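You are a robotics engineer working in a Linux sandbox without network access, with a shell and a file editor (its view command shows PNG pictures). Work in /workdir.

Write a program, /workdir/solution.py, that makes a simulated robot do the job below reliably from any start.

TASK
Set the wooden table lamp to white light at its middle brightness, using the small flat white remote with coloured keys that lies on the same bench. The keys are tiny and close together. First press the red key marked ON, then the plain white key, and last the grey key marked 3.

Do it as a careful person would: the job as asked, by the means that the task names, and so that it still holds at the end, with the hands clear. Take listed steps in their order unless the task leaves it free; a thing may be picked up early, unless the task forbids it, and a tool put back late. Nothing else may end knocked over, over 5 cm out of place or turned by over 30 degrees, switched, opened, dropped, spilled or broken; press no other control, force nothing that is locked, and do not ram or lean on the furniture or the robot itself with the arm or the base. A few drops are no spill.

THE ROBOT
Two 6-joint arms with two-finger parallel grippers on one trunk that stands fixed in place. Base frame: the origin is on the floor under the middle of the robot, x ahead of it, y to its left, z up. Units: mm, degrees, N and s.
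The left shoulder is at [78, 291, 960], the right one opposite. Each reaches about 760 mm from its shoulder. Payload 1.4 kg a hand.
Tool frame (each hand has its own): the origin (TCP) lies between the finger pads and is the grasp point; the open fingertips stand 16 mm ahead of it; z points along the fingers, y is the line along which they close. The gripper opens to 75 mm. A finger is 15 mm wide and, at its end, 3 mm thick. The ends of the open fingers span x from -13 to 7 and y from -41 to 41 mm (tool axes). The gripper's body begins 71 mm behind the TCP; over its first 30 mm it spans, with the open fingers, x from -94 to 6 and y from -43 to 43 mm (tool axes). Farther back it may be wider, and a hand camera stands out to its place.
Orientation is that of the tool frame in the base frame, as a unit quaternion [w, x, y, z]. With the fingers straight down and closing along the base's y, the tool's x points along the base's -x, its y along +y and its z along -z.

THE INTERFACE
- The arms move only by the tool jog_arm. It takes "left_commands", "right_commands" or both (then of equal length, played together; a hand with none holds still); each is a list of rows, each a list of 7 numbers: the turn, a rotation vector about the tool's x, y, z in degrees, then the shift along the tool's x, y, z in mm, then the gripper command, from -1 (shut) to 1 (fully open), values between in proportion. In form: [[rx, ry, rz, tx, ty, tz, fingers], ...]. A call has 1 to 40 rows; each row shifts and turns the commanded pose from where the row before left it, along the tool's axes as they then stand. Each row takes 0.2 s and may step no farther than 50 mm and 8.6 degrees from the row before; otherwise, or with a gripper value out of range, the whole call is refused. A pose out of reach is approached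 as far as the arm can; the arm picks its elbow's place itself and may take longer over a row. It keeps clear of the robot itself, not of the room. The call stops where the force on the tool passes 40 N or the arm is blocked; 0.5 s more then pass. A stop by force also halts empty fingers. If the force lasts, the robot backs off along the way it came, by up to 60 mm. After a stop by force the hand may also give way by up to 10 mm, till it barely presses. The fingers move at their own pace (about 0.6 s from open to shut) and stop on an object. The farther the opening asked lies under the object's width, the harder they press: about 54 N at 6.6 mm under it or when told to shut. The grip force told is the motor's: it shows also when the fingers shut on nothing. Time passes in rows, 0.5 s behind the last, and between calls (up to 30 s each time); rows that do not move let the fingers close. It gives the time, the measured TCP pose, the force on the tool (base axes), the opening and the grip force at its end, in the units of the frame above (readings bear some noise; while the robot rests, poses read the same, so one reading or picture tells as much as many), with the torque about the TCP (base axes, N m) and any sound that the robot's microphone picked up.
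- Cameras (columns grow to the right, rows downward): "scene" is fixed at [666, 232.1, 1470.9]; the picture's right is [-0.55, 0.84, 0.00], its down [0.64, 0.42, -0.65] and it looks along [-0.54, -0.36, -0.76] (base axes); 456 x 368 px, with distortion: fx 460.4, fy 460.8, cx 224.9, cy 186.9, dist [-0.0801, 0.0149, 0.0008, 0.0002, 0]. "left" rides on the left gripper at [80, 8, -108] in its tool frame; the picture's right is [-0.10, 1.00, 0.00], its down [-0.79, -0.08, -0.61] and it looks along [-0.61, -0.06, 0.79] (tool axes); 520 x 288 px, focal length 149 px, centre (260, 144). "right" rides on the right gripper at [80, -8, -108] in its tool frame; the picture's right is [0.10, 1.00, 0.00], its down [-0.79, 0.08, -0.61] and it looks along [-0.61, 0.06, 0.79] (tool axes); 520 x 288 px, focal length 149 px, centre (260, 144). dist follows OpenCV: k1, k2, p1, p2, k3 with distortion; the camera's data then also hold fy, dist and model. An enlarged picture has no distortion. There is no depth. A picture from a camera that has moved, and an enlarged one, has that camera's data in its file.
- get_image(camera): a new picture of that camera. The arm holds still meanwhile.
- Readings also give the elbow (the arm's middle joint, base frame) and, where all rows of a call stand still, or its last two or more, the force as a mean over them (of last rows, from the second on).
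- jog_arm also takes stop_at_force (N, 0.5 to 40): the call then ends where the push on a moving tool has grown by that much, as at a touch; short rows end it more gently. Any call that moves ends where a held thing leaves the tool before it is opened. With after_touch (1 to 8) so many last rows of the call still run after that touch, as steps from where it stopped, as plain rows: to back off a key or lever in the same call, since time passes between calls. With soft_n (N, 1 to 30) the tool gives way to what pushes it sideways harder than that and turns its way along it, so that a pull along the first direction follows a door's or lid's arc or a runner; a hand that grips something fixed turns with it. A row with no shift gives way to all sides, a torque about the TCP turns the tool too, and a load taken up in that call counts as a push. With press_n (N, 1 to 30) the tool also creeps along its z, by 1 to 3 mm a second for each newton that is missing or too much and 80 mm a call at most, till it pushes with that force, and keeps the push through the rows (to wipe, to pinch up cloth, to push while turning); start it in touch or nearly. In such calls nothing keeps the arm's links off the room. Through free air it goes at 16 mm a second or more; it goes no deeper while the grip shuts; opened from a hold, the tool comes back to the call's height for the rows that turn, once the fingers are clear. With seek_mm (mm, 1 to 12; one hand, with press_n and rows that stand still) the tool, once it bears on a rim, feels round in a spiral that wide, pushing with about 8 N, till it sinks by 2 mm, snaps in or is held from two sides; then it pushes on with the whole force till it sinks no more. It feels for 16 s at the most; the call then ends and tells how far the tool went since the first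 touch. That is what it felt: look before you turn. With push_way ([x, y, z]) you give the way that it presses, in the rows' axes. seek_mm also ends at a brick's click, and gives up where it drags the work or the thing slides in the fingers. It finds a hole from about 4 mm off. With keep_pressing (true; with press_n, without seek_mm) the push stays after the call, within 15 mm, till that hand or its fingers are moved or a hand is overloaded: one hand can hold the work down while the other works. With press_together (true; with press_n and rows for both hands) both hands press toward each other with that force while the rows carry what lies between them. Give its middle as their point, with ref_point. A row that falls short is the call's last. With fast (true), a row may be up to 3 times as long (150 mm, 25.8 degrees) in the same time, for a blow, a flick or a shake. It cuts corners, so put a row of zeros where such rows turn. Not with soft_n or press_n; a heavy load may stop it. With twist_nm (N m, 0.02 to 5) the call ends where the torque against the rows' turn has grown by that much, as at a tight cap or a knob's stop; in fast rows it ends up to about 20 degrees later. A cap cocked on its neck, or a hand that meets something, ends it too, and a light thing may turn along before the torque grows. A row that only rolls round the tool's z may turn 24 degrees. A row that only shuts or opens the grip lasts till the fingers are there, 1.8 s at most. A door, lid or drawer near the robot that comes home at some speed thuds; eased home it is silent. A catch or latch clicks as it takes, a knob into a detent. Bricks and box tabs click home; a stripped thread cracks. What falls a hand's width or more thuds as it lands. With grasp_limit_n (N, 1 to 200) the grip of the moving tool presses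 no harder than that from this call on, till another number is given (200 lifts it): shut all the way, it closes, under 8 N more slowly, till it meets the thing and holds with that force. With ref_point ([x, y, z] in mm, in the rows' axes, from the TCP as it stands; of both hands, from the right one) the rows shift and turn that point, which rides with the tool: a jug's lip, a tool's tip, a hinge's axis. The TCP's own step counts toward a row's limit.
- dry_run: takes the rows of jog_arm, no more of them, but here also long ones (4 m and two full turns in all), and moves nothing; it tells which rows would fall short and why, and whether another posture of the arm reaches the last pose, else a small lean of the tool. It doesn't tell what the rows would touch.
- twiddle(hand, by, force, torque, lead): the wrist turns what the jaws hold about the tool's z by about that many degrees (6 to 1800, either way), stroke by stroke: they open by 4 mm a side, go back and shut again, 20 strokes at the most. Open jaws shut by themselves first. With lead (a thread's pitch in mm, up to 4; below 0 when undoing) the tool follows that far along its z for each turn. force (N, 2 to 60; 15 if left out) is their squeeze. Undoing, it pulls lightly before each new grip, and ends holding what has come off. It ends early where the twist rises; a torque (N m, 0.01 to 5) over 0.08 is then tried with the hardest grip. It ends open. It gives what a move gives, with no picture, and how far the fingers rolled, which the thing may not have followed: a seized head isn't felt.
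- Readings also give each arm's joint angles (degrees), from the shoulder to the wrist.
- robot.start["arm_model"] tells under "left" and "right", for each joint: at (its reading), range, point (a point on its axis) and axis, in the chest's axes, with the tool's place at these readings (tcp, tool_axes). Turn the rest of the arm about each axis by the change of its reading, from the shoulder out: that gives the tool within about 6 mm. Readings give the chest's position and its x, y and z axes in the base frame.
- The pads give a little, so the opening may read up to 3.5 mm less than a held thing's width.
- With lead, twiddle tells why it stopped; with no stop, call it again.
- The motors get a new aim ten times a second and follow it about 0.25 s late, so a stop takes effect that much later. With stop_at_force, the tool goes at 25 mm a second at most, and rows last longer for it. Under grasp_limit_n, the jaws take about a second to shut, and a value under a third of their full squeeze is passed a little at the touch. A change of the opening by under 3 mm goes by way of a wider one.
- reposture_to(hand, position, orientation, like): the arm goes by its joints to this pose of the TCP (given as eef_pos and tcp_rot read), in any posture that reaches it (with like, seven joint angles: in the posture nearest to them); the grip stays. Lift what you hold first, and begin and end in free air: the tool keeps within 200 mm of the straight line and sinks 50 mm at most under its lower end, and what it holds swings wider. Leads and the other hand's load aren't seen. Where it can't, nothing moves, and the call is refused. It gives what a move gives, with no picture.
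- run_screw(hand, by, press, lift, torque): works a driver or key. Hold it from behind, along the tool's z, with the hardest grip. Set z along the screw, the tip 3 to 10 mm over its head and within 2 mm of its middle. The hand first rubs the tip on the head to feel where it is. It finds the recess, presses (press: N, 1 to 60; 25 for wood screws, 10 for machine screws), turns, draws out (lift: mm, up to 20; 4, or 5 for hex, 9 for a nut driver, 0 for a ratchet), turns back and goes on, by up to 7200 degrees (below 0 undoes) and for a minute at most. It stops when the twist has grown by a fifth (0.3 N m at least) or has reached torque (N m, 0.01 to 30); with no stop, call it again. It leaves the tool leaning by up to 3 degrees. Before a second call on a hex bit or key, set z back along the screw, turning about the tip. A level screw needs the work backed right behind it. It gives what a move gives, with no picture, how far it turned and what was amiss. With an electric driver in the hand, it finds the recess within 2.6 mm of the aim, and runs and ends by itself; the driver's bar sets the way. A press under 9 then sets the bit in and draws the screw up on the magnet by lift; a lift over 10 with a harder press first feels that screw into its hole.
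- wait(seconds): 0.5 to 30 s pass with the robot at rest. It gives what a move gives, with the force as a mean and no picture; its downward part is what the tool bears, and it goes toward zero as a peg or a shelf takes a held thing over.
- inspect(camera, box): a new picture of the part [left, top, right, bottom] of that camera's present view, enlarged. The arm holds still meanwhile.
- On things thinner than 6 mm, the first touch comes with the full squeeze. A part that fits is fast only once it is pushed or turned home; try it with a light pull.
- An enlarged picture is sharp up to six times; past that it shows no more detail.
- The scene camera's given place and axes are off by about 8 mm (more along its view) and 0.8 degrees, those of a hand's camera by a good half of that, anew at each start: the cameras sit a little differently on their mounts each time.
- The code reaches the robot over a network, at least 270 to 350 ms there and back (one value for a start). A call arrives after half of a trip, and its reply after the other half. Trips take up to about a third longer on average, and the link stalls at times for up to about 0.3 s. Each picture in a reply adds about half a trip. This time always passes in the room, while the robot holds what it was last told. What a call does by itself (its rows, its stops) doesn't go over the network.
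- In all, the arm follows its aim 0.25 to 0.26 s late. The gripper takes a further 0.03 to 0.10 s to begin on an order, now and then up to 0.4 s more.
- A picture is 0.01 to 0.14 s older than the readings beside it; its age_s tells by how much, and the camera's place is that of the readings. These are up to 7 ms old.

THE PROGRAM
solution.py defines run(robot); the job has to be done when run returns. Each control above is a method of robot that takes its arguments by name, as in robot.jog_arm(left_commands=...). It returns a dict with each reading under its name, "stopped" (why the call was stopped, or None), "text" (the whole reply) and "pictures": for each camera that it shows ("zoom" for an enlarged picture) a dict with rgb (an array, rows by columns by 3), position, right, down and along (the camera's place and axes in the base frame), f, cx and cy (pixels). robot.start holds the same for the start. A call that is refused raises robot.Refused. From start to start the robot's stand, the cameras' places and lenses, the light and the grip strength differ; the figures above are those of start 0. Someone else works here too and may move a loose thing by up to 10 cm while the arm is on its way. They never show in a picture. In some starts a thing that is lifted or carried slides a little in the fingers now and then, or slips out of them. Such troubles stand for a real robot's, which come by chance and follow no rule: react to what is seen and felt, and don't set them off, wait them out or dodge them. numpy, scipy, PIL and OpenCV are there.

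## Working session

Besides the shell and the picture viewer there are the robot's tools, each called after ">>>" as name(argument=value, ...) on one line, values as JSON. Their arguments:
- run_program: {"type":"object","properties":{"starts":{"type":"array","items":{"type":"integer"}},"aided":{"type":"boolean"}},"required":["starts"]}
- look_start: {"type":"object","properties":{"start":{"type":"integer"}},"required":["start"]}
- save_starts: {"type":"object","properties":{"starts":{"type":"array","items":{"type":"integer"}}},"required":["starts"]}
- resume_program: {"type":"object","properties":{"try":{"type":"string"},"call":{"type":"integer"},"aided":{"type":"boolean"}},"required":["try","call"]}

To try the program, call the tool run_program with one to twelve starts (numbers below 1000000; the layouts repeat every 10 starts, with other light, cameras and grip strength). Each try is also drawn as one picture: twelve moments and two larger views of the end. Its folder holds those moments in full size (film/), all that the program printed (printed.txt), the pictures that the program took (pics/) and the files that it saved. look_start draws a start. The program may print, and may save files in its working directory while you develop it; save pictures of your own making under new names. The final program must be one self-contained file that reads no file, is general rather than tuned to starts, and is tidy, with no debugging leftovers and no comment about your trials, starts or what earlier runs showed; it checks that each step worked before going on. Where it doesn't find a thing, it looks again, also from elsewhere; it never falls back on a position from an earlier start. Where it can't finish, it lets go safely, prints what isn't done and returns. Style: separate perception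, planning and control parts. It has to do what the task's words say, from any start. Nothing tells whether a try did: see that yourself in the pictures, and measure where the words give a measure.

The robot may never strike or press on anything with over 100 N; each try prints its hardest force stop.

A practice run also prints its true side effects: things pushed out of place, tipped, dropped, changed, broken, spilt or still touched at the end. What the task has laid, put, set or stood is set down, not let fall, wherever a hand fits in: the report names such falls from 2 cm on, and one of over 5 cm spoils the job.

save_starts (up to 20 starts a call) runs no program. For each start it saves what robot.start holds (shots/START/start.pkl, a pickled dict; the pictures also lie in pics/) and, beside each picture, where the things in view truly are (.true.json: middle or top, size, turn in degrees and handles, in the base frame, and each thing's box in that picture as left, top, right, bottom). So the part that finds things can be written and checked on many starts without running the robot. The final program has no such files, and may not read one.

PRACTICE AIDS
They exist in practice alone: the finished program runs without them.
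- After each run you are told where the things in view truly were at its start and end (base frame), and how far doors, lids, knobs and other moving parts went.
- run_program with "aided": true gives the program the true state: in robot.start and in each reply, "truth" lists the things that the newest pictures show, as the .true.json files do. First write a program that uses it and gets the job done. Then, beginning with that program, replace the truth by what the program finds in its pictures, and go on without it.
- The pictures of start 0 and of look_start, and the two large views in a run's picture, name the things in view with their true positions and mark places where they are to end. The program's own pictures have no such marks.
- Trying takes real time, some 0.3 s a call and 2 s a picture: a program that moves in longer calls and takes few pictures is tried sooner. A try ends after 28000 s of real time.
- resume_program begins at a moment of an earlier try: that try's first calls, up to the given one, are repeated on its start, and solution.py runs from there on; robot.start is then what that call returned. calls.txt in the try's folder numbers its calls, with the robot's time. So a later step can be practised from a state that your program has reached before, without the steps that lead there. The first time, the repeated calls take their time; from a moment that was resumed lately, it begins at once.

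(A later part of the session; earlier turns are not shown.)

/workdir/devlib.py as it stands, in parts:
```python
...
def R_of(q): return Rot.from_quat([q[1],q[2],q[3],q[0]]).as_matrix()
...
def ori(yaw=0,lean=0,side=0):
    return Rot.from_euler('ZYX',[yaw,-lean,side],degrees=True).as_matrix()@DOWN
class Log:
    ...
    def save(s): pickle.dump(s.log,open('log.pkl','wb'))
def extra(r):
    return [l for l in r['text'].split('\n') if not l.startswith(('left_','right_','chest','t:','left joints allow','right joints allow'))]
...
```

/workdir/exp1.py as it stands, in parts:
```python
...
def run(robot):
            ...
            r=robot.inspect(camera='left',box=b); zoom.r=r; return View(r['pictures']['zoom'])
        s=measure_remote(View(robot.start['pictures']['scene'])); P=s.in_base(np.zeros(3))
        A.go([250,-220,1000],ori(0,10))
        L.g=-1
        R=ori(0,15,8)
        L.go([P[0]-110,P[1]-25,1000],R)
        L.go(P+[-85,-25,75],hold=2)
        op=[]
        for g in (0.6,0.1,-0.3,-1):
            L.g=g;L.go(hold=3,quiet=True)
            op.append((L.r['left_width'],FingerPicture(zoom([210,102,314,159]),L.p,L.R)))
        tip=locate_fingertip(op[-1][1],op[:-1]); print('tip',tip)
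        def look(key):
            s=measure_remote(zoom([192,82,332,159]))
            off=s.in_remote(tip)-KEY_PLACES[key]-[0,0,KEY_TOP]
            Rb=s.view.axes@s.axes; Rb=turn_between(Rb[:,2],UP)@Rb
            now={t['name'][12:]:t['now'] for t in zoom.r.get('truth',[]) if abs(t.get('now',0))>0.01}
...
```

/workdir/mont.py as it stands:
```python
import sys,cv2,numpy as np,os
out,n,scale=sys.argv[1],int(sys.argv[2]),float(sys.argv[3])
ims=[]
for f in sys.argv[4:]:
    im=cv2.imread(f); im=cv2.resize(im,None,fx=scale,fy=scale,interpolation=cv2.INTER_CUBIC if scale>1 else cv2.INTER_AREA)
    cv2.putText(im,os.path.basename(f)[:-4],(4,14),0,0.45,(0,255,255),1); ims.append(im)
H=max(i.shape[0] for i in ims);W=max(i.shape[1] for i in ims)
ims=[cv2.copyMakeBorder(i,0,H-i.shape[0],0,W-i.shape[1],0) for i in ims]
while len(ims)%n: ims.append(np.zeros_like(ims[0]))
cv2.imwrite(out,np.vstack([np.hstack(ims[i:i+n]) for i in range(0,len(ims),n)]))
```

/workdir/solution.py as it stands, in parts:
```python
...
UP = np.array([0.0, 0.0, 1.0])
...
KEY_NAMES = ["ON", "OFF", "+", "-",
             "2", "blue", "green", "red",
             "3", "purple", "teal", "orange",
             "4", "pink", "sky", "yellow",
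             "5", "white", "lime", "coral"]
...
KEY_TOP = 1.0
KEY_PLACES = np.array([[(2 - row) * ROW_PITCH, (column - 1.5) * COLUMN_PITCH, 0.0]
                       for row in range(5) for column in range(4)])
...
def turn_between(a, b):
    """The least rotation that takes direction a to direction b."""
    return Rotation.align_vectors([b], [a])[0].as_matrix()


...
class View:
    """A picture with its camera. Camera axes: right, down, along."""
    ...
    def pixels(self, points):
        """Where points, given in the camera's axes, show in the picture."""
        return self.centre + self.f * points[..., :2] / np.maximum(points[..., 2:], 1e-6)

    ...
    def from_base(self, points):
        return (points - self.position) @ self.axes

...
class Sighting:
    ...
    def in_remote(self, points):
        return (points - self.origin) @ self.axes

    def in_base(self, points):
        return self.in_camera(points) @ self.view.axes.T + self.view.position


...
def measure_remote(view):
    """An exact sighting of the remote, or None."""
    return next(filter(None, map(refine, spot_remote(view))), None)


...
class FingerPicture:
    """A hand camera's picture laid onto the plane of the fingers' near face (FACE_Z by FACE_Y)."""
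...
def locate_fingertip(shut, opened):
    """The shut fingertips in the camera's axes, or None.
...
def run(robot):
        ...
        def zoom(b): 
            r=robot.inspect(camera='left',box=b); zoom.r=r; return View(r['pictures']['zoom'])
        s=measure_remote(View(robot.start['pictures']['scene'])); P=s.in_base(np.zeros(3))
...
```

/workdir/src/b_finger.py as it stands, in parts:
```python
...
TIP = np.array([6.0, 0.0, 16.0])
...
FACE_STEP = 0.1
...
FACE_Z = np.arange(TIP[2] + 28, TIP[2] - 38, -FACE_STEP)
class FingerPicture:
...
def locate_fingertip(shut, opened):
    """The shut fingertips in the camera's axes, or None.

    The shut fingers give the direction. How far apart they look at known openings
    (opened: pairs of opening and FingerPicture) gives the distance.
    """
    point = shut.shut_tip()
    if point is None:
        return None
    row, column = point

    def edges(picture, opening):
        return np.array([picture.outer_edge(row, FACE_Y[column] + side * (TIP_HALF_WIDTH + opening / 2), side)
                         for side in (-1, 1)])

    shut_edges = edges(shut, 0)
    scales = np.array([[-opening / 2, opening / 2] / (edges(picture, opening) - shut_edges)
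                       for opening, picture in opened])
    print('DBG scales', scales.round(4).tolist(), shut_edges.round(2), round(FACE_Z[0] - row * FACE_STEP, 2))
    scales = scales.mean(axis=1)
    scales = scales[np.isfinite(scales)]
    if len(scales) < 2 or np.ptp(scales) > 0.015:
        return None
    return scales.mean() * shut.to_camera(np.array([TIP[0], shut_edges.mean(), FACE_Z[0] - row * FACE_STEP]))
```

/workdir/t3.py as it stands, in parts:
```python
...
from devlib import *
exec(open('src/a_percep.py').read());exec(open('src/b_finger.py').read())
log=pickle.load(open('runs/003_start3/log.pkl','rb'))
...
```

```bash
cd /workdir; python3 - <<'EOF'
s=open('src/b_finger.py').read()
i=s.index("    shut_edges = edges(shut, 0)")
s=s[:i]+'''    middle = edges(shut, 0).mean()
    openings = np.array([opening for opening, _ in opened])
    spans = np.array([edges(picture, opening) for opening, picture in opened])
    print('DBG spans', openings, spans.round(2).tolist(), edges(shut, 0).round(2).tolist(), round(FACE_Z[0] - row * FACE_STEP, 2))
    good = np.abs(spans.mean(axis=1) - middle) < 0.5
    if good.sum() < 3:
        return None
    widths = np.diff(spans[good]).ravel()
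    line = np.polyfit(openings[good], widths, 1)
    print('DBG line', line.round(4).tolist(), (np.polyval(line, openings[good]) - widths).round(2).tolist())
    if np.abs(np.polyval(line, openings[good]) - widths).max() > 0.3:
        return None
    return shut.to_camera(np.array([TIP[0], middle, FACE_Z[0] - row * FACE_STEP])) / line[0]
'''
open('src/b_finger.py','w').write(s)
EOF
sed -i 's/for g in (0.6,0.1,-0.3,-1)/for g in (0.7,0.2,-0.3,-0.8,-1)/' exp1.py; cat src/a_percep.py src/b_finger.py exp1.py > solution.py
```

```text
(no output)
```

>>> run_program(starts=[8], aided=true)

```text
start 8: the program crashed; ended at 81 s after 74 calls; force stops 0; side effects: remote was pushed out of place; remote white is still touched; picture: runs/005_start8/film.png
truly, at the start (base frame, mm): lamp remote middle [460.0, 20.0, 823.0], turned -90.0 degrees; table number one stand middle [526.0, 106.0, 931.0], turned 81.0 degrees; table lamp middle [565.0, -128.0, 1123.0], turned 91.0 degrees; table number two stand middle [545.0, 213.0, 933.0], turned 85.0 degrees; table number three stand middle [550.0, 301.0, 933.0], turned 87.0 degrees; oak beam offcut middle [561.0, 254.0, 856.0], turned 90.0 degrees; lamp plug middle [448.0, -450.0, 882.0], turned 90.0 degrees; table number four stand middle [550.0, 391.0, 931.0], turned 85.0 degrees
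truly, at the end (base frame, mm): lamp remote on key middle [418.0, 21.0, 835.0], slid to -0.0 (shut 0.0, open 1.0); lamp remote white key middle [368.0, 52.0, 823.0], slid to -0.0 (shut 0.0, open 1.0); lamp remote level three key middle [391.0, 30.0, 828.0], slid to -0.0 (shut 0.0, open 1.0); lamp remote pink key middle [382.0, 47.0, 826.0], slid to -0.0 (shut 0.0, open 1.0); lamp remote level four key middle [378.0, 35.0, 825.0], slid to -0.0 (shut 0.0, open 1.0); lamp remote level five key middle [364.0, 40.0, 822.0], slid to -0.0 (shut 0.0, open 1.0); lamp remote sky key middle [386.0, 60.0, 827.0], slid to -0.0 (shut 0.0, open 1.0); lamp remote lime key middle [372.0, 64.0, 824.0], slid to -0.0 (shut 0.0, open 1.0); lamp remote purple key middle [395.0, 43.0, 829.0], slid to -0.0 (shut 0.0, open 1.0); lamp remote middle [392.0, 51.0, 824.0], turned -108.0 degrees; lamp remote teal key middle [399.0, 55.0, 830.0], slid to -0.0 (shut 0.0, open 1.0); lamp remote yellow key middle [390.0, 72.0, 828.0], slid to -0.0 (shut 0.0, open 1.0); lamp remote coral key middle [376.0, 77.0, 825.0], slid to -0.0 (shut 0.0, open 1.0); lamp remote orange key middle [403.0, 67.0, 831.0], slid to -0.0 (shut 0.0, open 1.0); lamp remote blue key middle [409.0, 38.0, 833.0], slid to -0.0 (shut 0.0, open 1.0); lamp remote level two key middle [405.0, 26.0, 832.0], slid to -0.0 (shut 0.0, open 1.0)
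truly, parts that move: lamp remote on key slides from 0 (shut) to 1 (open) mm: -0 at the start, -0 to 1.2 on the way, -0 at the end; lamp remote white key slides from 0 (shut) to 1 (open) mm: -0 at the start, -0 to -0 on the way, -0 at the end; lamp remote level three key slides from 0 (shut) to 1 (open) mm: -0 at the start, -0 to -0 on the way, -0 at the end; lamp remote level five key slides from 0 (shut) to 1 (open) mm: -0 at the start, -0 to -0 on the way, -0 at the end; lamp remote lime key slides from 0 (shut) to 1 (open) mm: -0 at the start, -0 to -0 on the way, -0 at the end; lamp remote coral key slides from 0 (shut) to 1 (open) mm: -0 at the start, -0 to -0 on the way, -0 at the end; lamp remote level four key slides from 0 (shut) to 1 (open) mm: -0 at the start, -0 to -0 on the way, -0 at the end; lamp remote pink key slides from 0 (shut) to 1 (open) mm: -0 at the start, -0 to -0 on the way, -0 at the end
.8] 12 0.08 [ 3.1  4.1 -2.2] {}  ["left hand out of reach, approached as far as the arm can: row 3 (row 3: the arm can't take that pose from this posture; short by 7.0 mm and 0.0 degrees)"]
white
53.5 off [ 57.6 -11.2   9.7] cmd [522.7   8.  864.4] err [-30.    6.1 -10.6] key [435.6  27.5 844.1] F [-4.5, 3.3, 0.8] 12 0.08 [ 3.1  4.1 -2.2] {}  ["left hand out of reach, approached as far as the arm can: row 3 (row 3: the arm can't take that pose from this posture; short by 7.0 mm and 0.0 degrees)"]
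59.1 off [33.1  7.  -2. ] cmd [465.6  21.3 889.6] err [-13.1  -3.4  -1.9] key [419.2  23.4 889.7] F [-2.6, 0.7, 0.5] 12 0.06 [ -2.3  -3.5 -21.4] {}  ['heard: click']
61.9 off [ 37.6 -12.9  45.3] cmd [432.2  26.8 911.6] err [-27.7   8.1 -19.8] key [374.6  61.1 846.5] F [8.3, -5.8, 1.5] 13 0.06 [  2.2   4.6 -22.2] {}  
64.9 off [-2.3  2.4 13. ] cmd [402.3  53.  878.3] err [-30.3   8.  -19.8] key [373.2  57.9 845.5] F [4.4, -2.9, -0.6] 12 0.08 [  2.6   4.1 -22.3] {}  
66.8 off [-0.1 -0.6 13.2] cmd [403.5  49.9 872.3] err [-31.2   8.2 -13.9] key [372.7  58.7 845.2] F [-1.9, 2.3, 0.4] 9 0.07 [  2.6   4.1 -22.4] {}  
68.8 off [ 3.  -2.6  7. ] cmd [403.9  50.5 863.1] err [-29.3   5.1 -11.1] key [372.8  59.2 845. ] F [0.3, 0.3, 2.0] 10 0.03 [  2.6   4.  -22.4] {}  
70.6 off [ 3.2 -2.7  5.4] cmd [403.9  50.5 861.1] err [-29.3   4.8 -10.5] key [372.7  59.  845.2] F [-0.1, 0.2, 2.1] 10 0.06 [  2.6   4.  -22.4] {}  
72.4 off [ 3.5 -2.9  3.8] cmd [403.9  50.5 859.1] err [-29.    4.8 -10.4] key [372.7  59.3 844.9] F [0.2, 0.0, 2.1] 10 0.06 [  2.6   4.1 -22.4] {}  
74.2 off [ 3.3 -2.9  1.3] cmd [403.9  50.5 857.1] err [-29.1   4.7 -11.1] key [372.9  59.2 844.7] F [0.9, 0.5, 1.7] 9 0.04 [  2.6   4.1 -22.4] {}  
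76.1 off [ 3.2 -3.1  0.4] cmd [403.9  50.5 855.1] err [-29.    4.5 -10.2] key [373.2  59.1 844.5] F [-0.3, 0.2, 1.3] 9 0.1 [  2.6   2.9 -22.7] {}  
78.0 off [ 3.2 -3.   0.7] cmd [403.9  50.5 853.1] err [-29.5   4.8  -9.8] key [372.6  59.3 842.6] F [-0.5, -0.4, 2.4] 8 0.11 [  3.5  -1.6 -22.7] {}  
Traceback (most recent call last):
  File "solution.py", line 350, in run
    o=look(key)
  File "solution.py", line 338, in look
    off=s.in_remote(tip)-KEY_PLACES[key]-[0,0,KEY_TOP]
        ^^^^^^^^^^^
AttributeError: 'NoneType' object has no attribute 'in_remote'
```

```bash
cd /workdir; cut -c1-260 runs/005_start8/printed.txt | head -26
```

```text
2.3 right cmd [ 250. -220. 1000.] err [0.5 0.3 2.2] [ 0.3  0.5 -0.3] F [2.6, 2.7, 3.7] [21.0, -13.3, 0.0, 110.3, 74.0, 93.2, 21.0] None []
4.3 left cmd [ 351.3   10.9 1000. ] err [-2.   2.7  0.1] [-0.4  0.  -0.1] F [-5.8, 8.5, -5.3] [46.8, 35.8, 0.0, 51.8, 87.7, 106.1, 47.1] None []
6.3 left cmd [376.3  10.9 909.6] err [ 0.9 -2.2  7.3] [-0.7 -0.6  0.1] F [-0.2, -0.1, 2.2] [44.7, 38.4, 0.0, 66.6, 69.0, 106.1, 45.2] None []
DBG spans [63.3 45.1 26.2  6.6] [[-33.41, 32.07], [-25.21, 23.45], [-15.91, 14.54], [-6.56, 5.04]] [-2.42, 0.84] 16.04
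DBG line [0.9517, 5.4544] [0.22, -0.29, -0.06, 0.13]
tip [ -1.8 -17.7 151.2]
ON
18.0 off [-124.2   -0.1   65.9] cmd [376.3  10.9 909.6] err [ 1.  -1.3  2.6] key [501.3   2.8 846.3] F [1.8, -0.9, 0.8] 11 0.1 [ 3.7  4.  -3.2] {}  
23.0 off [-18.3 -10.1  51.7] cmd [500.3   4.1 878.7] err [-25.2   1.6  14.3] key [493.9  14.9 841.3] F [-4.2, 1.6, 0.9] 8 0.11 [ 3.1  4.8 -2.9] {}  ['left hand out of reach, approached as far as the arm can: row 14 (row 14: joint 4 at its end (1 is at the shou
25.6 off [-2.4  2.7  6.2] cmd [519.1  13.3 847. ] err [-31.    4.9   1.9] key [490.4  15.4 842.7] F [-0.8, 0.5, 0.2] 12 0.07 [ 2.8  4.2 -3.1] {}  
27.5 off [-0.8  1.1  6.3] cmd [521.4  10.4 852.9] err [-31.4   6.1  -3.3] key [490.7  15.3 843.3] F [0.0, -0.2, -1.6] 12 0.06 [ 2.8  4.1 -3.1] {}  ["left hand out of reach, approached as far as the arm can: row 1 (row 1: the arm can't take that pose from this 
29.3 off [-0.7  1.2  6.2] cmd [522.1   9.2 853.6] err [-32.2   7.3  -4.1] key [490.5  15.2 843.3] F [-0.3, -0.5, -1.4] 12 0.06 [ 2.8  4.1 -3.2] {}  
31.1 off [-2.3  2.3  0.2] cmd [522.7   8.  851.4] err [-33.7   9.1  -7.7] key [491.1  14.7 843.5] F [0.3, -0.8, -2.6] 12 0.07 [ 2.9  4.1 -3.2] {}  
32.9 off [-0.9  1.5 -0.9] cmd [522.7   8.  849.4] err [-35.8  10.6 -11.5] key [487.8  17.1 838.8] F [1.3, -0.7, -2.1] 12 0.06 [ 3.   4.2 -3.1] {'on key': 0.8}  ['heard: click']
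34.7 off [-0.4  0.8  1.2] cmd [522.7   8.  847.4] err [-31.8   8.   -4. ] key [491.2  15.1 842.2] F [-0.5, 0.1, -0.6] 11 0.04 [ 3.1  4.3 -2.8] {}  
36.5 off [ 4.7 -2.6  8.8] cmd [522.7   8.  845.4] err [-28.5   5.9   3.6] key [489.7  16.8 840.2] F [-3.5, 1.6, 1.2] 12 0.05 [ 2.9  4.2 -3. ] {}  
38.4 off [ 5.  -2.9  6.6] cmd [522.7   8.  843.4] err [-27.5   4.9   5.4] key [490.3  16.  842.2] F [-0.6, 0.5, 1.2] 12 0.05 [ 2.9  4.1 -3. ] {}  
40.2 off [ 3.6 -1.6  1.7] cmd [522.7   8.  841.4] err [-28.1   5.5   4.6] key [491.1  15.3 844.3] F [0.0, -0.1, 1.4] 12 0.04 [ 2.9  4.2 -3. ] {}  
42.0 off [ 3.5 -1.7 -1.3] cmd [522.7   8.  839.4] err [-28.5   5.4   2.5] key [490.8  15.3 843.2] F [-0.7, 0.1, -0.2] 11 0.07 [ 3.2  4.3 -2.9] {'on key': 1.2}  ['heard: click']
43.8 off [ 3.5 -1.7  0.1] cmd [522.7   8.  837.4] err [-32.7   8.8  -4.4] key [486.6  18.7 832.9] F [-0.2, -0.2, -1.6] 11 0.08 [ 4.6  6.4 -2.9] {}  
45.7 off [ 2.2 -0.7 -0.4] cmd [522.7   8.  835.4] err [-28.9   4.1  -2.7] key [491.6  12.9 833.1] F [3.9, -3.3, -1.2] 11 0.08 [ 6.   8.2 -2.8] {'on key': 0.1}  ['heard: click, click']
47.6 off [ 1.7 -0.5 -0.2] cmd [522.7   8.  833.4] err [-17.4  -2.5  13.7] key [503.6   6.  847.3] F [-6.0, 3.7, 2.2] 11 0.08 [ 3.5  4.4 -2.6] {'on key': 0.4}  ['heard: click']
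49.4 off [ 1.4 -0.3 -1. ] cmd [522.7   8.  831.4] err [-22.5   1.4  14.4] key [498.8   9.8 846.8] F [-2.9, 1.1, 2.2] 11 0.09 [ 3.4  4.3 -2.1] {'on key': 1.2}  ['heard: click']
51.2 off [ 1.5 -0.3 -1.1] cmd [522.7   8.  829.4] err [-23.3   1.6  16.3] key [498.   10.  846.8] F [-1.1, 0.8, 2.7] 11 0.08 [ 3.4  4.3 -2. ] {'on key': 1.2}  
53.5 off [-1.2  1.9  9.7] cmd [522.7   8.  864.4] err [-30.    6.1 -10.6] key [493.8  12.2 844.1] F [-4.5, 3.3, 0.8] 12 0.08 [ 3.1  4.1 -2.2] {}  ["left hand out of reach, approached as far as the arm can: row 3 (row 3: the arm can't take that pose from this p
white
```

View /workdir/runs/005_start8/film.png

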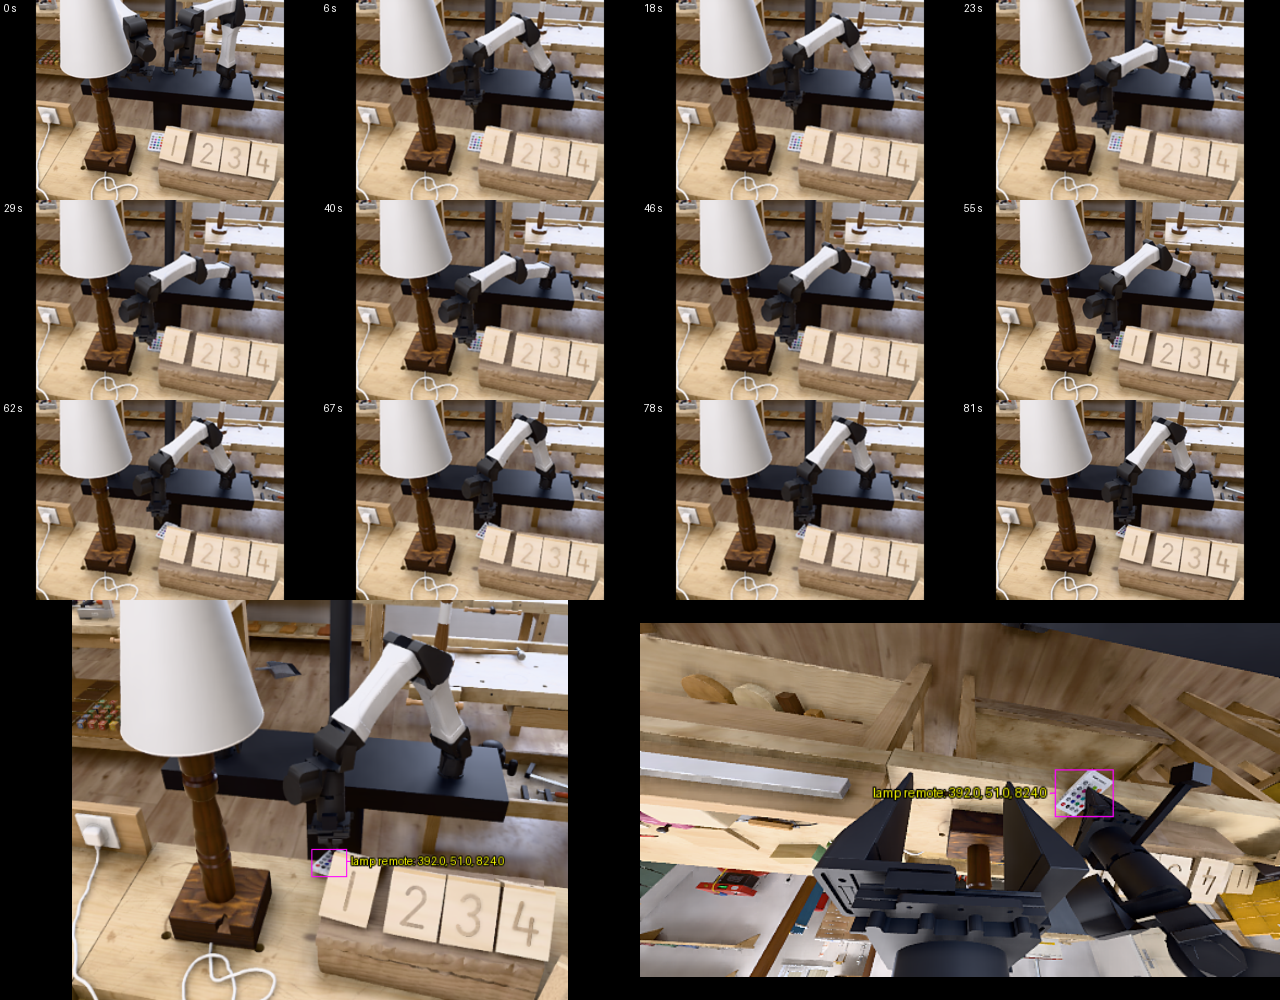

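```bash
cd /workdir; cat > src/c_kin.py <<'EOF'


BASE, SHOULDER, ELBOW, WRIST_PITCH, WRIST_YAW, WRIST_ROLL = 0, 1, 3, 4, 5, 6


class Kinematics:
    """One arm's geometry in the base frame. Joint angles are in degrees."""

    def __init__(self, start, side):
        model = start["arm_model"][side]
        chest, chest_axes = np.array(start["chest position"]), np.array(start["chest axes"])
        self.home = np.array(model["at"])
        self.low, self.high = np.array(model["range"]).T
        self.points = np.array(model["point"]) @ chest_axes + chest
        self.axes = np.array(model["axis"]) @ chest_axes
        self.tcp = np.array(model["tcp"]) @ chest_axes + chest
        self.tool_axes = Rotation.from_matrix((np.array(model["tool_axes"]) @ chest_axes).T).as_matrix()

    def chain(self, joints):
        """The joints' points and axes, the TCP and the tool's axes."""
        turns = Rotation.from_rotvec(self.axes * (joints - self.home)[:, None], degrees=True).as_matrix()
        turn, shift = np.eye(3), np.zeros(3)
        points, axes = [], []
        for point, axis, own_turn in zip(self.points, self.axes, turns):
            points.append(turn @ point + shift)
            axes.append(turn @ axis)
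            turn = turn @ own_turn
            shift = points[-1] - turn @ point
        return np.array(points), np.array(axes), turn @ self.tcp + shift, turn @ self.tool_axes

    def pose(self, joints):
        return self.chain(joints)[2:]

    def tip(self, joints):
        tcp, tool_axes = self.pose(joints)
        return tcp + tool_axes @ TIP

    def jacobian(self, joints):
        """The fingertips' shift (mm) and turn (radians) for a degree of each joint."""
        points, axes, tcp, tool_axes = self.chain(joints)
        return np.radians(np.hstack([np.cross(axes, tcp + tool_axes @ TIP - points), axes]).T)

    def solve(self, tip, tool_axes, joints):
        """The joint angles near the given ones that put the fingertips there; None if out of reach."""
        for _ in range(40):
            tcp, axes = self.pose(joints)
            miss = np.r_[tip - tcp - axes @ TIP, Rotation.from_matrix(tool_axes @ axes.T).as_rotvec()]
            if np.abs(miss[:3]).max() < 0.02 and np.abs(miss[3:]).max() < 1e-4:
                return joints
            step = np.linalg.lstsq(self.jacobian(joints), miss, rcond=None)[0]
            joints = np.clip(joints + step * min(1, 15 / np.abs(step).max()), self.low, self.high)
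        return None
EOF
cat > t4.py <<'EOF'
from devlib import *
for f in 'a_percep b_finger c_kin'.split(): exec(open(f'src/{f}.py').read())
np.set_printoptions(precision=1,suppress=True,linewidth=200)
log=pickle.load(open('runs/003_start3/log.pkl','rb'))
K={h:Kinematics(log[0][2],h) for h in ('left','right')}
for n,k,r in log[:12]+log[-6:]:
    if n=='jog_arm':
        for h in K:
            p,R=K[h].pose(np.array(r[h+'_joint angles'])); print(h,p-r[h+'_eef_pos'],np.degrees(Rot.from_matrix(R@R_of(r[h+'_tcp_rot']).T).as_rotvec()),end=' ')
        print()
for h in K:
  for P in ([496,0,829],[496,50,829],[387,14,829],[496,50,880]):
    for o in ((0,20,10),(0,25,12),(0,30,15)):
        print(h,P,o,K[h].solve(np.array(P,float),ori(*o),K[h].home))
pts,ax,p,R=K['right'].chain(K['right'].home); print((pts-p)@R)
EOF
python3 t4.py
```

```text
left [ 0.  -0.2  0.2] [0. 0. 0.] right [0.3 0.1 0.1] [ 0.1 -0.  -0. ] 
left [ 0.  -0.2  0.2] [0. 0. 0.] right [-0.  -0.2  0.1] [-0. -0. -0.] 
left [ 0.  -0.1  0.2] [0. 0. 0.] right [ 0.2 -0.1  0.3] [0.1 0.  0. ] 
left [ 0.5 -0.   0.3] [-0.  -0.1 -0. ] right [ 0.1 -0.1  0.2] [-0.  0.  0.] 
left [0.6 0.2 0.1] [-0.  -0.   0.1] right [0.3 0.1 0.6] [-0.  -0.1  0. ] 
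left [0.5 0.2 0.1] [-0.  -0.   0.1] right [ 0.4 -0.3  0.5] [-0.  -0.1 -0.1] 
left [-0.3 -0.2  0.2] [ 0.   0.1 -0. ] right [0.4 0.2 0.4] [ 0. -0.  0.] 
left [496, 0, 829] (0, 20, 10) None
left [496, 0, 829] (0, 25, 12) [ 39.8  66.    0.   33.9  68.3 115.1  39.8]
left [496, 0, 829] (0, 30, 15) [ 41.6  62.6   0.   41.9  62.8 120.9  42.1]
left [496, 50, 829] (0, 20, 10) [ 33.8  56.8   0.   51.   61.  109.4  33.6]
left [496, 50, 829] (0, 25, 12) [ 35.4  52.8   0.   59.2  54.3 114.1  35.1]
left [496, 50, 829] (0, 30, 15) [ 37.2  50.7   0.   64.3  49.7 119.9  37.2]
left [387, 14, 829] (0, 20, 10) [ 45.5  41.3   0.   78.6  53.2 111.2  45.9]
left [387, 14, 829] (0, 25, 12) [ 47.5  39.8   0.   82.   50.1 116.4  48.3]
left [387, 14, 829] (0, 30, 15) [ 49.7  39.7   0.   83.4  49.1 122.4  51.5]
left [496, 50, 880] (0, 20, 10) [ 33.8  57.6   0.   37.8  73.4 109.4  33.6]
left [496, 50, 880] (0, 25, 12) [ 35.4  52.    0.   49.1  65.2 114.1  35.1]
left [496, 50, 880] (0, 30, 15) [ 37.2  49.1   0.   55.6  60.  119.9  37.2]
right [496, 0, 829] (0, 20, 10) [32.5 50.4  0.  63.6 43.8 92.  30.3]
right [496, 0, 829] (0, 25, 12) [32.9 45.   0.  74.8 32.8 92.8 29.5]
right [496, 0, 829] (0, 30, 15) [32.9 40.3  0.  85.1 21.5 92.6 28.1]
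right [496, 50, 829] (0, 20, 10) [37.1 59.9  0.  45.9 52.2 93.7 34.6]
right [496, 50, 829] (0, 25, 12) [37.6 52.6  0.  61.  39.3 95.  33.7]
right [496, 50, 829] (0, 30, 15) [37.7 46.9  0.  73.4 26.8 95.2 32.2]
right [387, 14, 829] (0, 20, 10) [42.1 32.5  0.  94.4 31.5 95.6 39.3]
right [387, 14, 829] (0, 25, 12) [ 42.9  28.8   0.  101.8  22.8  97.4  38.5]
right [387, 14, 829] (0, 30, 15) [ 43.4  25.2   0.  109.5  12.9  98.3  37. ]
right [496, 50, 880] (0, 20, 10) [37.1 62.2  0.  29.9 66.  93.7 34.6]
right [496, 50, 880] (0, 25, 12) [37.6 51.3  0.  51.7 49.9 95.  33.7]
right [496, 50, 880] (0, 30, 15) [37.7 44.2  0.  66.4 36.6 95.2 32.2]
[[ 258.  -190.8   69.5]
 [ 240.8 -180.1   28.7]
 [ 240.8 -180.1   28.7]
 [ 167.9 -135.3 -221.1]
 [ -44.2   -0.3 -240.3]
 [ -77.3   21.2 -166.3]
 [ -44.    -0.  -131. ]]
```

```bash
cd /workdir; cat >> devlib.py <<'EOF'
class JArm(Arm):
    def __init__(s,robot,h,K):
        super().__init__(robot,h); s.K=K; s.cq=K.home.copy()
    @property
    def q(s): return np.array(s.r[s.h+'_joint angles'])
    def path(s,qs,hold=0,**k):
        rows=[];p,R=s.K.pose(s.cq)
        for q in qs:
            p2,R2=s.K.pose(q); rows.append([*Rot.from_matrix(R.T@R2).as_rotvec(degrees=True),*(R.T@(p2-p)),s.g]); p,R=p2,R2
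        rows+=[[0]*6+[s.g]]*hold
        s.r=s.robot.jog_arm(**{s.h+'_commands':[[float(v) for v in r] for r in rows]},**k)
        if len(qs): s.cq=qs[-1]
        s.cp,s.cR=p,R
    def line(s,tip,R=None,step=25,**k):
        t0=s.K.tip(s.cq);R0=s.K.pose(s.cq)[1];R=R0 if R is None else R
        rv=Rot.from_matrix(R@R0.T).as_rotvec()
        n=max(1,int(np.ceil(np.linalg.norm(tip-t0)/step)),int(np.ceil(np.degrees(np.linalg.norm(rv))/6)))
        qs=[];q=s.cq
        for i in range(1,n+1):
            q=s.K.solve(t0+(tip-t0)*i/n,Rot.from_rotvec(rv*i/n).as_matrix()@R0,q);qs.append(q)
        s.path(qs,**k)
EOF
cat > exp2.py <<'EOF'

import sys; sys.path.insert(0,'/workdir')
from devlib import *
np.set_printoptions(precision=1,suppress=True,linewidth=200)
def run(robot):
    robot=Log(robot)
    try:
        L,A=[JArm(robot,h,Kinematics(robot.start,h)) for h in ('left','right')]
        def zoom(b): 
            r=robot.inspect(camera='right',box=b); zoom.r=r; return View(r['pictures']['zoom'])
        s=measure_remote(View(robot.start['pictures']['scene'])); P=s.in_base(np.zeros(3))
        L.line(np.array([250,240,1020.]),ori(0,10))
        A.g=-1
        R=ori(0,25,12)
        A.line(np.array([P[0]-130,P[1]-45,980]),R)
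        A.line(P+[-110,-35,60],hold=2)
        op=[]
        for g in (0.7,0.2,-0.3,-0.8,-1):
            A.g=g;A.path([],hold=4)
            op.append((A.r['right_width'],FingerPicture(zoom([210,102,314,159]),A.p,A.R)))
        tip=locate_fingertip(op[-1][1],op[:-1]); print('tip',tip)
        def look(key,pr=True):
            s=measure_remote(zoom([170,75,350,175]))
            off=s.in_remote(tip)-KEY_PLACES[key]-[0,0,KEY_TOP]
            Rb=s.view.axes@s.axes; Rb=turn_between(Rb[:,2],UP)@Rb
            now={t['name'][12:]:t['now'] for t in zoom.r.get('truth',[]) if abs(t.get('now',0))>0.01}
            if pr: print('off',off,'dq',(A.q-A.cq)[[0,1,3,4,5,6]],'key',A.p+A.R@TIP-Rb@off,'F',A.r['right_force'],np.degrees(Rotation.from_matrix(s.view.axes@s.axes).as_rotvec()),now or '',A.r['stopped'] or '',extra(A.r) or '')
            return Rb@off
        key=0
        o=look(key); A.line(A.K.tip(A.cq)-o+[0,0,40],step=15); o=look(key)
        J=A.K.jacobian(A.cq)[:3]; print(J)
        for j in (0,5,4,3,1):
            lev=np.linalg.norm(J[:,j]); t0=A.p+A.R@TIP; out=[]
            for d in [1]*9+[-1]*14+[1]*5:
                q=A.cq.copy();q[j]+=d/lev;A.path([q]); out.append((A.p+A.R@TIP-t0)@J[:,j]/lev)
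            print(j,np.array(out))
        for name in ('ON','white','3'):
            key=KEY_NAMES.index(name); print(name)
            for h in (35,20):
                o=look(key)
                d=A.K.jacobian(A.cq)[:3,1]
                A.line(A.K.tip(A.cq)-o+d/d[2]*h,step=8)
            n=0
            for i in range(20):
                o=look(key)
                n+=o[2]<-0.7
                if n>1: break
                q=A.cq.copy();q[1]+=max(2,o[2]/3)/-d[2];A.path([q])
            A.path([A.cq-np.eye(7)[1]*i for i in (1,2,3,4,5)])
            look(key)
            robot.get_image(camera='scene')
        A.line(P+[-130,-45,150])
    finally: robot.save()
EOF
cat src/[abc]_*.py exp2.py > solution.py
```

```text
(no output)
```

>>> run_program(starts=[4], aided=true)

```text
start 4: the program crashed; ended at 23 s after 16 calls; force stops 0; side effects: none; picture: runs/006_start4/film.png
truly, at the start (base frame, mm): table number one stand middle [526.0, 156.0, 931.0], turned 81.0 degrees; lamp remote middle [460.0, 70.0, 823.0], turned -90.0 degrees; table number two stand middle [545.0, 264.0, 933.0], turned 85.0 degrees; table lamp middle [565.0, -77.0, 1123.0], turned 91.0 degrees; oak beam offcut middle [561.0, 304.0, 856.0], turned 90.0 degrees; table number three stand middle [550.0, 351.0, 933.0], turned 87.0 degrees; table number four stand middle [550.0, 442.0, 931.0], turned 85.0 degrees
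truly, at the end (base frame, mm): lamp remote on key middle [496.0, 51.0, 828.0], slid to -0.0 (shut 0.0, open 1.0); lamp remote white key middle [437.0, 64.0, 828.0], slid to -0.0 (shut 0.0, open 1.0); lamp remote level three key middle [466.0, 51.0, 828.0], slid to -0.0 (shut 0.0, open 1.0); lamp remote level two key middle [481.0, 51.0, 828.0], slid to -0.0 (shut 0.0, open 1.0); lamp remote off key middle [496.0, 64.0, 828.0], slid to -0.0 (shut 0.0, open 1.0); lamp remote blue key middle [481.0, 64.0, 828.0], slid to -0.0 (shut 0.0, open 1.0); lamp remote bright key middle [496.0, 77.0, 828.0], slid to -0.0 (shut 0.0, open 1.0); lamp remote purple key middle [466.0, 64.0, 828.0], slid to -0.0 (shut 0.0, open 1.0); lamp remote green key middle [481.0, 77.0, 828.0], slid to -0.0 (shut 0.0, open 1.0); lamp remote teal key middle [466.0, 77.0, 828.0], slid to -0.0 (shut 0.0, open 1.0); lamp remote level four key middle [452.0, 51.0, 828.0], slid to -0.0 (shut 0.0, open 1.0); lamp remote dim key middle [496.0, 90.0, 828.0], slid to -0.0 (shut 0.0, open 1.0); lamp remote red key middle [481.0, 90.0, 828.0], slid to -0.0 (shut 0.0, open 1.0); lamp remote pink key middle [452.0, 64.0, 828.0], slid to -0.0 (shut 0.0, open 1.0); lamp remote middle [460.0, 70.0, 823.0], turned -90.0 degrees; lamp remote orange key middle [466.0, 90.0, 828.0], slid to -0.0 (shut 0.0, open 1.0)
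truly, parts that move: lamp remote on key slides from 0 (shut) to 1 (open) mm: -0 at the start, -0 to -0 on the way, -0 at the end; lamp remote white key slides from 0 (shut) to 1 (open) mm: -0 at the start, -0 to -0 on the way, -0 at the end; lamp remote level three key slides from 0 (shut) to 1 (open) mm: -0 at the start, -0 to -0 on the way, -0 at the end; lamp remote level five key slides from 0 (shut) to 1 (open) mm: -0 at the start, -0 to -0 on the way, -0 at the end; lamp remote lime key slides from 0 (shut) to 1 (open) mm: -0 at the start, -0 to -0 on the way, -0 at the end; lamp remote level four key slides from 0 (shut) to 1 (open) mm: -0 at the start, -0 to -0 on the way, -0 at the end; lamp remote pink key slides from 0 (shut) to 1 (open) mm: -0 at the start, -0 to -0 on the way, -0 at the end; lamp remote sky key slides from 0 (shut) to 1 (open) mm: -0 at the start, -0 to -0 on the way, -0 at the end
DBG spans [64.1 45.2 26.1  8.3] [[-44.19, 32.92], [-33.63, 22.34], [-23.12, 11.93], [-13.36, 2.08]] [-7.59, -3.75] 23.45
DBG line [1.1043, 6.2212] [-0.1, 0.16, -0.01, -0.05]
tip [ -4.3 -20.2 134.5]
off [-144.4  -36.8   41.3] dq [ 0.  -0.4 -0.3  0.4  0.1  0.2] key [493.4  58.1 835.3] F [-0.6, -0.2, 0.7] [ 3.1 -1.3 -0.7]   
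Traceback (most recent call last):
  File "solution.py", line 396, in run
    o=look(key); A.line(A.K.tip(A.cq)-o+[0,0,40],step=15); o=look(key)
                                                             ~~~~^^^^^
  File "solution.py", line 390, in look
    off=s.in_remote(tip)-KEY_PLACES[key]-[0,0,KEY_TOP]
        ^^^^^^^^^^^
AttributeError: 'NoneType' object has no attribute 'in_remote'
```

```bash
cd /workdir; P=runs/006_start4/pics; python3 mont.py mine/a.png 3 1 $(ls $P/*zoom.png | sed -n '1p;6p;7p')
```

```text
(no output)
```

View /workdir/mine/a.png

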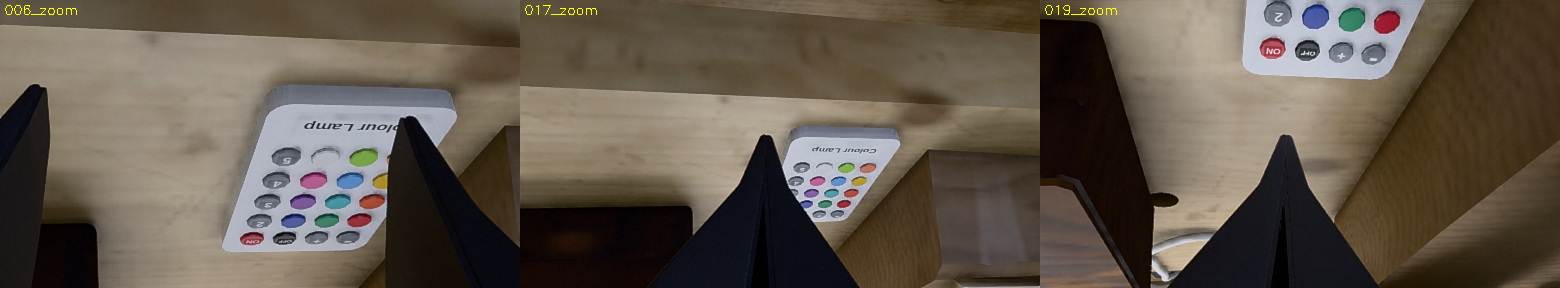

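```bash
cd /workdir; python3 - <<'EOF'
s=open('exp2.py').read()
s=s.replace('''            s=measure_remote(zoom([170,75,350,175]))
''','''            v0=View(robot.start['pictures']['right']);R0=R_of(robot.start['right_tcp_rot']);p0=np.array(robot.start['right_eef_pos'])
            px=v0.pixels(v0.from_base((look.pts-A.p)@A.R@R0.T+p0))
            s=measure_remote(zoom([int(v) for v in np.clip([*(px.min(0)-16),*(px.max(0)+16)],0,[520,288,520,288])]))
            look.pts=s.in_base(KEY_PLACES)
''').replace("        key=0\n","        key=0; look.pts=measure_remote(zoom([170,75,350,175])).in_base(KEY_PLACES)\n")
open('exp2.py','w').write(s)
EOF
cat src/[abc]_*.py exp2.py > solution.py
```

```text
(no output)
```

>>> run_program(starts=[4], aided=true)

```text
start 4: the program crashed; ended at 247 s after 228 calls; force stops 0; side effects: remote white is still touched; picture: runs/007_start4/film.png
truly, at the start (base frame, mm): table number one stand middle [526.0, 156.0, 931.0], turned 81.0 degrees; lamp remote middle [460.0, 70.0, 823.0], turned -90.0 degrees; table number two stand middle [545.0, 264.0, 933.0], turned 85.0 degrees; table lamp middle [565.0, -77.0, 1123.0], turned 91.0 degrees; oak beam offcut middle [561.0, 304.0, 856.0], turned 90.0 degrees; table number three stand middle [550.0, 351.0, 933.0], turned 87.0 degrees; table number four stand middle [550.0, 442.0, 931.0], turned 85.0 degrees
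truly, at the end (base frame, mm): lamp remote white key middle [437.0, 64.0, 827.0], slid to 1.2 (shut 0.0, open 1.0); lamp remote level three key middle [466.0, 52.0, 828.0], slid to -0.0 (shut 0.0, open 1.0); lamp remote level five key middle [437.0, 51.0, 828.0], slid to -0.0 (shut 0.0, open 1.0); lamp remote lime key middle [437.0, 77.0, 828.0], slid to -0.0 (shut 0.0, open 1.0); lamp remote level four key middle [452.0, 51.0, 828.0], slid to -0.0 (shut 0.0, open 1.0); lamp remote sky key middle [451.0, 77.0, 828.0], slid to -0.0 (shut 0.0, open 1.0); lamp remote coral key middle [436.0, 90.0, 828.0], slid to -0.0 (shut 0.0, open 1.0); lamp remote middle [460.0, 71.0, 823.0], turned -89.0 degrees; lamp remote yellow key middle [451.0, 90.0, 828.0], slid to -0.0 (shut 0.0, open 1.0); lamp remote teal key middle [466.0, 78.0, 828.0], slid to -0.0 (shut 0.0, open 1.0); lamp remote orange key middle [466.0, 91.0, 828.0], slid to -0.0 (shut 0.0, open 1.0); lamp remote level two key middle [481.0, 52.0, 828.0], slid to -0.0 (shut 0.0, open 1.0); lamp remote red key middle [481.0, 91.0, 828.0], slid to -0.0 (shut 0.0, open 1.0); lamp remote dim key middle [496.0, 91.0, 828.0], slid to -0.0 (shut 0.0, open 1.0); table number one stand middle [526.0, 156.0, 931.0], turned 81.0 degrees; table lamp middle [565.0, -77.0, 1123.0], turned 91.0 degrees
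truly, parts that move: lamp remote on key slides from 0 (shut) to 1 (open) mm: -0 at the start, -0 to 1.2 on the way, -0 at the end; lamp remote white key slides from 0 (shut) to 1 (open) mm: -0 at the start, -0 to 1.2 on the way, 1.2 at the end; lamp remote level three key slides from 0 (shut) to 1 (open) mm: -0 at the start, -0 to -0 on the way, -0 at the end; lamp remote level five key slides from 0 (shut) to 1 (open) mm: -0 at the start, -0 to -0 on the way, -0 at the end; lamp remote lime key slides from 0 (shut) to 1 (open) mm: -0 at the start, -0 to -0 on the way, -0 at the end; lamp remote level four key slides from 0 (shut) to 1 (open) mm: -0 at the start, -0 to -0 on the way, -0 at the end; lamp remote pink key slides from 0 (shut) to 1 (open) mm: -0 at the start, -0 to -0 on the way, -0 at the end; lamp remote sky key slides from 0 (shut) to 1 (open) mm: -0 at the start, -0 to -0 on the way, -0 at the end
9] [ 2.7 -2.3 -0. ]   
white
off [ 59.3 -13.5  19. ] dq [ 0.   0.6  0.8 -0.1  0.   0.2] key [436.1  72.5 837. ] F [-5.7, -3.6, -1.9] [ 2.8 -2.2  0. ]   
off [ 9.6  0.  36.7] dq [-0.4  0.6  0.4 -0.  -0.4 -0.6] key [434.   74.2 837. ] F [5.2, 4.5, 1.2] [ 3.1 -2.2  0.2]   
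off [ 1.6  2.5 20.9] dq [-0.3  0.4  0.5 -0.1 -0.4 -0.5] key [433.8  74.5 836.8] F [7.1, 7.6, 0.3] [ 3.2 -2.2  0.2]   
off [ 2.5  3.5 20.8] dq [-0.3 -0.2  0.7 -0.6 -0.4 -0.4] key [434.   74.3 836.1] F [2.6, 2.2, 0.4] [ 3.2 -2.2  0.1]   
off [ 1.3  2.6 19.3] dq [-0.3 -0.9  0.9 -0.6 -0.4 -0.4] key [433.7  74.3 835.8] F [-2.3, -2.0, 1.7] [ 3.2 -2.1  0.2]   
off [ 1.2  1.8 15. ] dq [-0.3 -1.1  0.8 -0.5 -0.2 -0.2] key [433.6  74.5 835.5] F [-2.5, -3.5, 0.4] [ 3.2 -2.1  0.2]   
off [ 0.3  1.1 10.1] dq [-0.3 -1.1  0.8 -0.6 -0.2 -0.2] key [433.8  74.6 835.3] F [-1.2, -2.2, 0.5] [ 3.4 -2.   0.2]   
off [-0.9 -0.   5.8] dq [-0.3 -0.9  0.8 -0.4 -0.2 -0.2] key [433.8  74.8 835.3] F [-2.7, -3.0, 0.7] [ 3.4 -2.   0.1]   
off [-0.4  0.6  6.1] dq [-0.3 -1.2  0.8 -0.6 -0.2 -0.2] key [434.   74.7 835.3] F [0.0, -1.2, 1.3] [ 3.4 -2.   0.1]   
off [-1.6 -0.5  2.7] dq [-0.3 -1.   0.8 -0.4 -0.2 -0.2] key [433.8  74.7 835.2] F [-0.8, -0.4, 0.8] [ 3.5 -2.   0.2]   
off [-1.7 -0.6  1.7] dq [-0.2 -1.2  1.  -0.6 -0.2 -0.2] key [433.6  74.9 835. ] F [-1.8, -0.4, 0.4] [ 3.4 -2.   0.2]   
off [-1.7 -0.6  1.1] dq [-0.2 -1.3  0.9 -0.5 -0.2 -0.2] key [433.8  74.7 835. ] F [-2.2, -1.7, 1.6] [ 3.5 -1.9  0.1]   
off [-1.8 -0.6  1.1] dq [-0.3 -1.4  0.9 -0.5 -0.2 -0.2] key [434.2  74.6 834.8] F [-0.9, -1.8, 1.9] [ 3.4 -2.1  0. ] {'white key': 0.1}  
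off [-1.8 -0.6  0.3] dq [-0.2 -1.6  0.9 -0.6 -0.2 -0.2] key [433.9  75.  834.6] F [-0.8, -0.8, 3.0] [ 3.5 -2.   0.1] {'white key': 0.8}  ['heard: click']
off [-1.8 -0.6 -0.1] dq [-0.3 -1.6  0.6 -0.4 -0.3 -0.2] key [434.   74.5 834.4] F [-4.0, -3.7, 2.9] [ 3.5 -1.9  0. ] {'white key': 1.2}  
off [-1.8 -0.6 -0.1] dq [-0.3 -1.8  0.6 -0.4 -0.3 -0.2] key [434.1  74.5 834.5] F [-0.9, -0.9, 2.9] [ 3.4 -1.9  0. ] {'white key': 1.2}  
Traceback (most recent call last):
  File "solution.py", line 414, in run
    o=look(key)
  File "solution.py", line 392, in look
    look.pts=s.in_base(KEY_PLACES)
             ^^^^^^^^^
AttributeError: 'NoneType' object has no attribute 'in_base'
```

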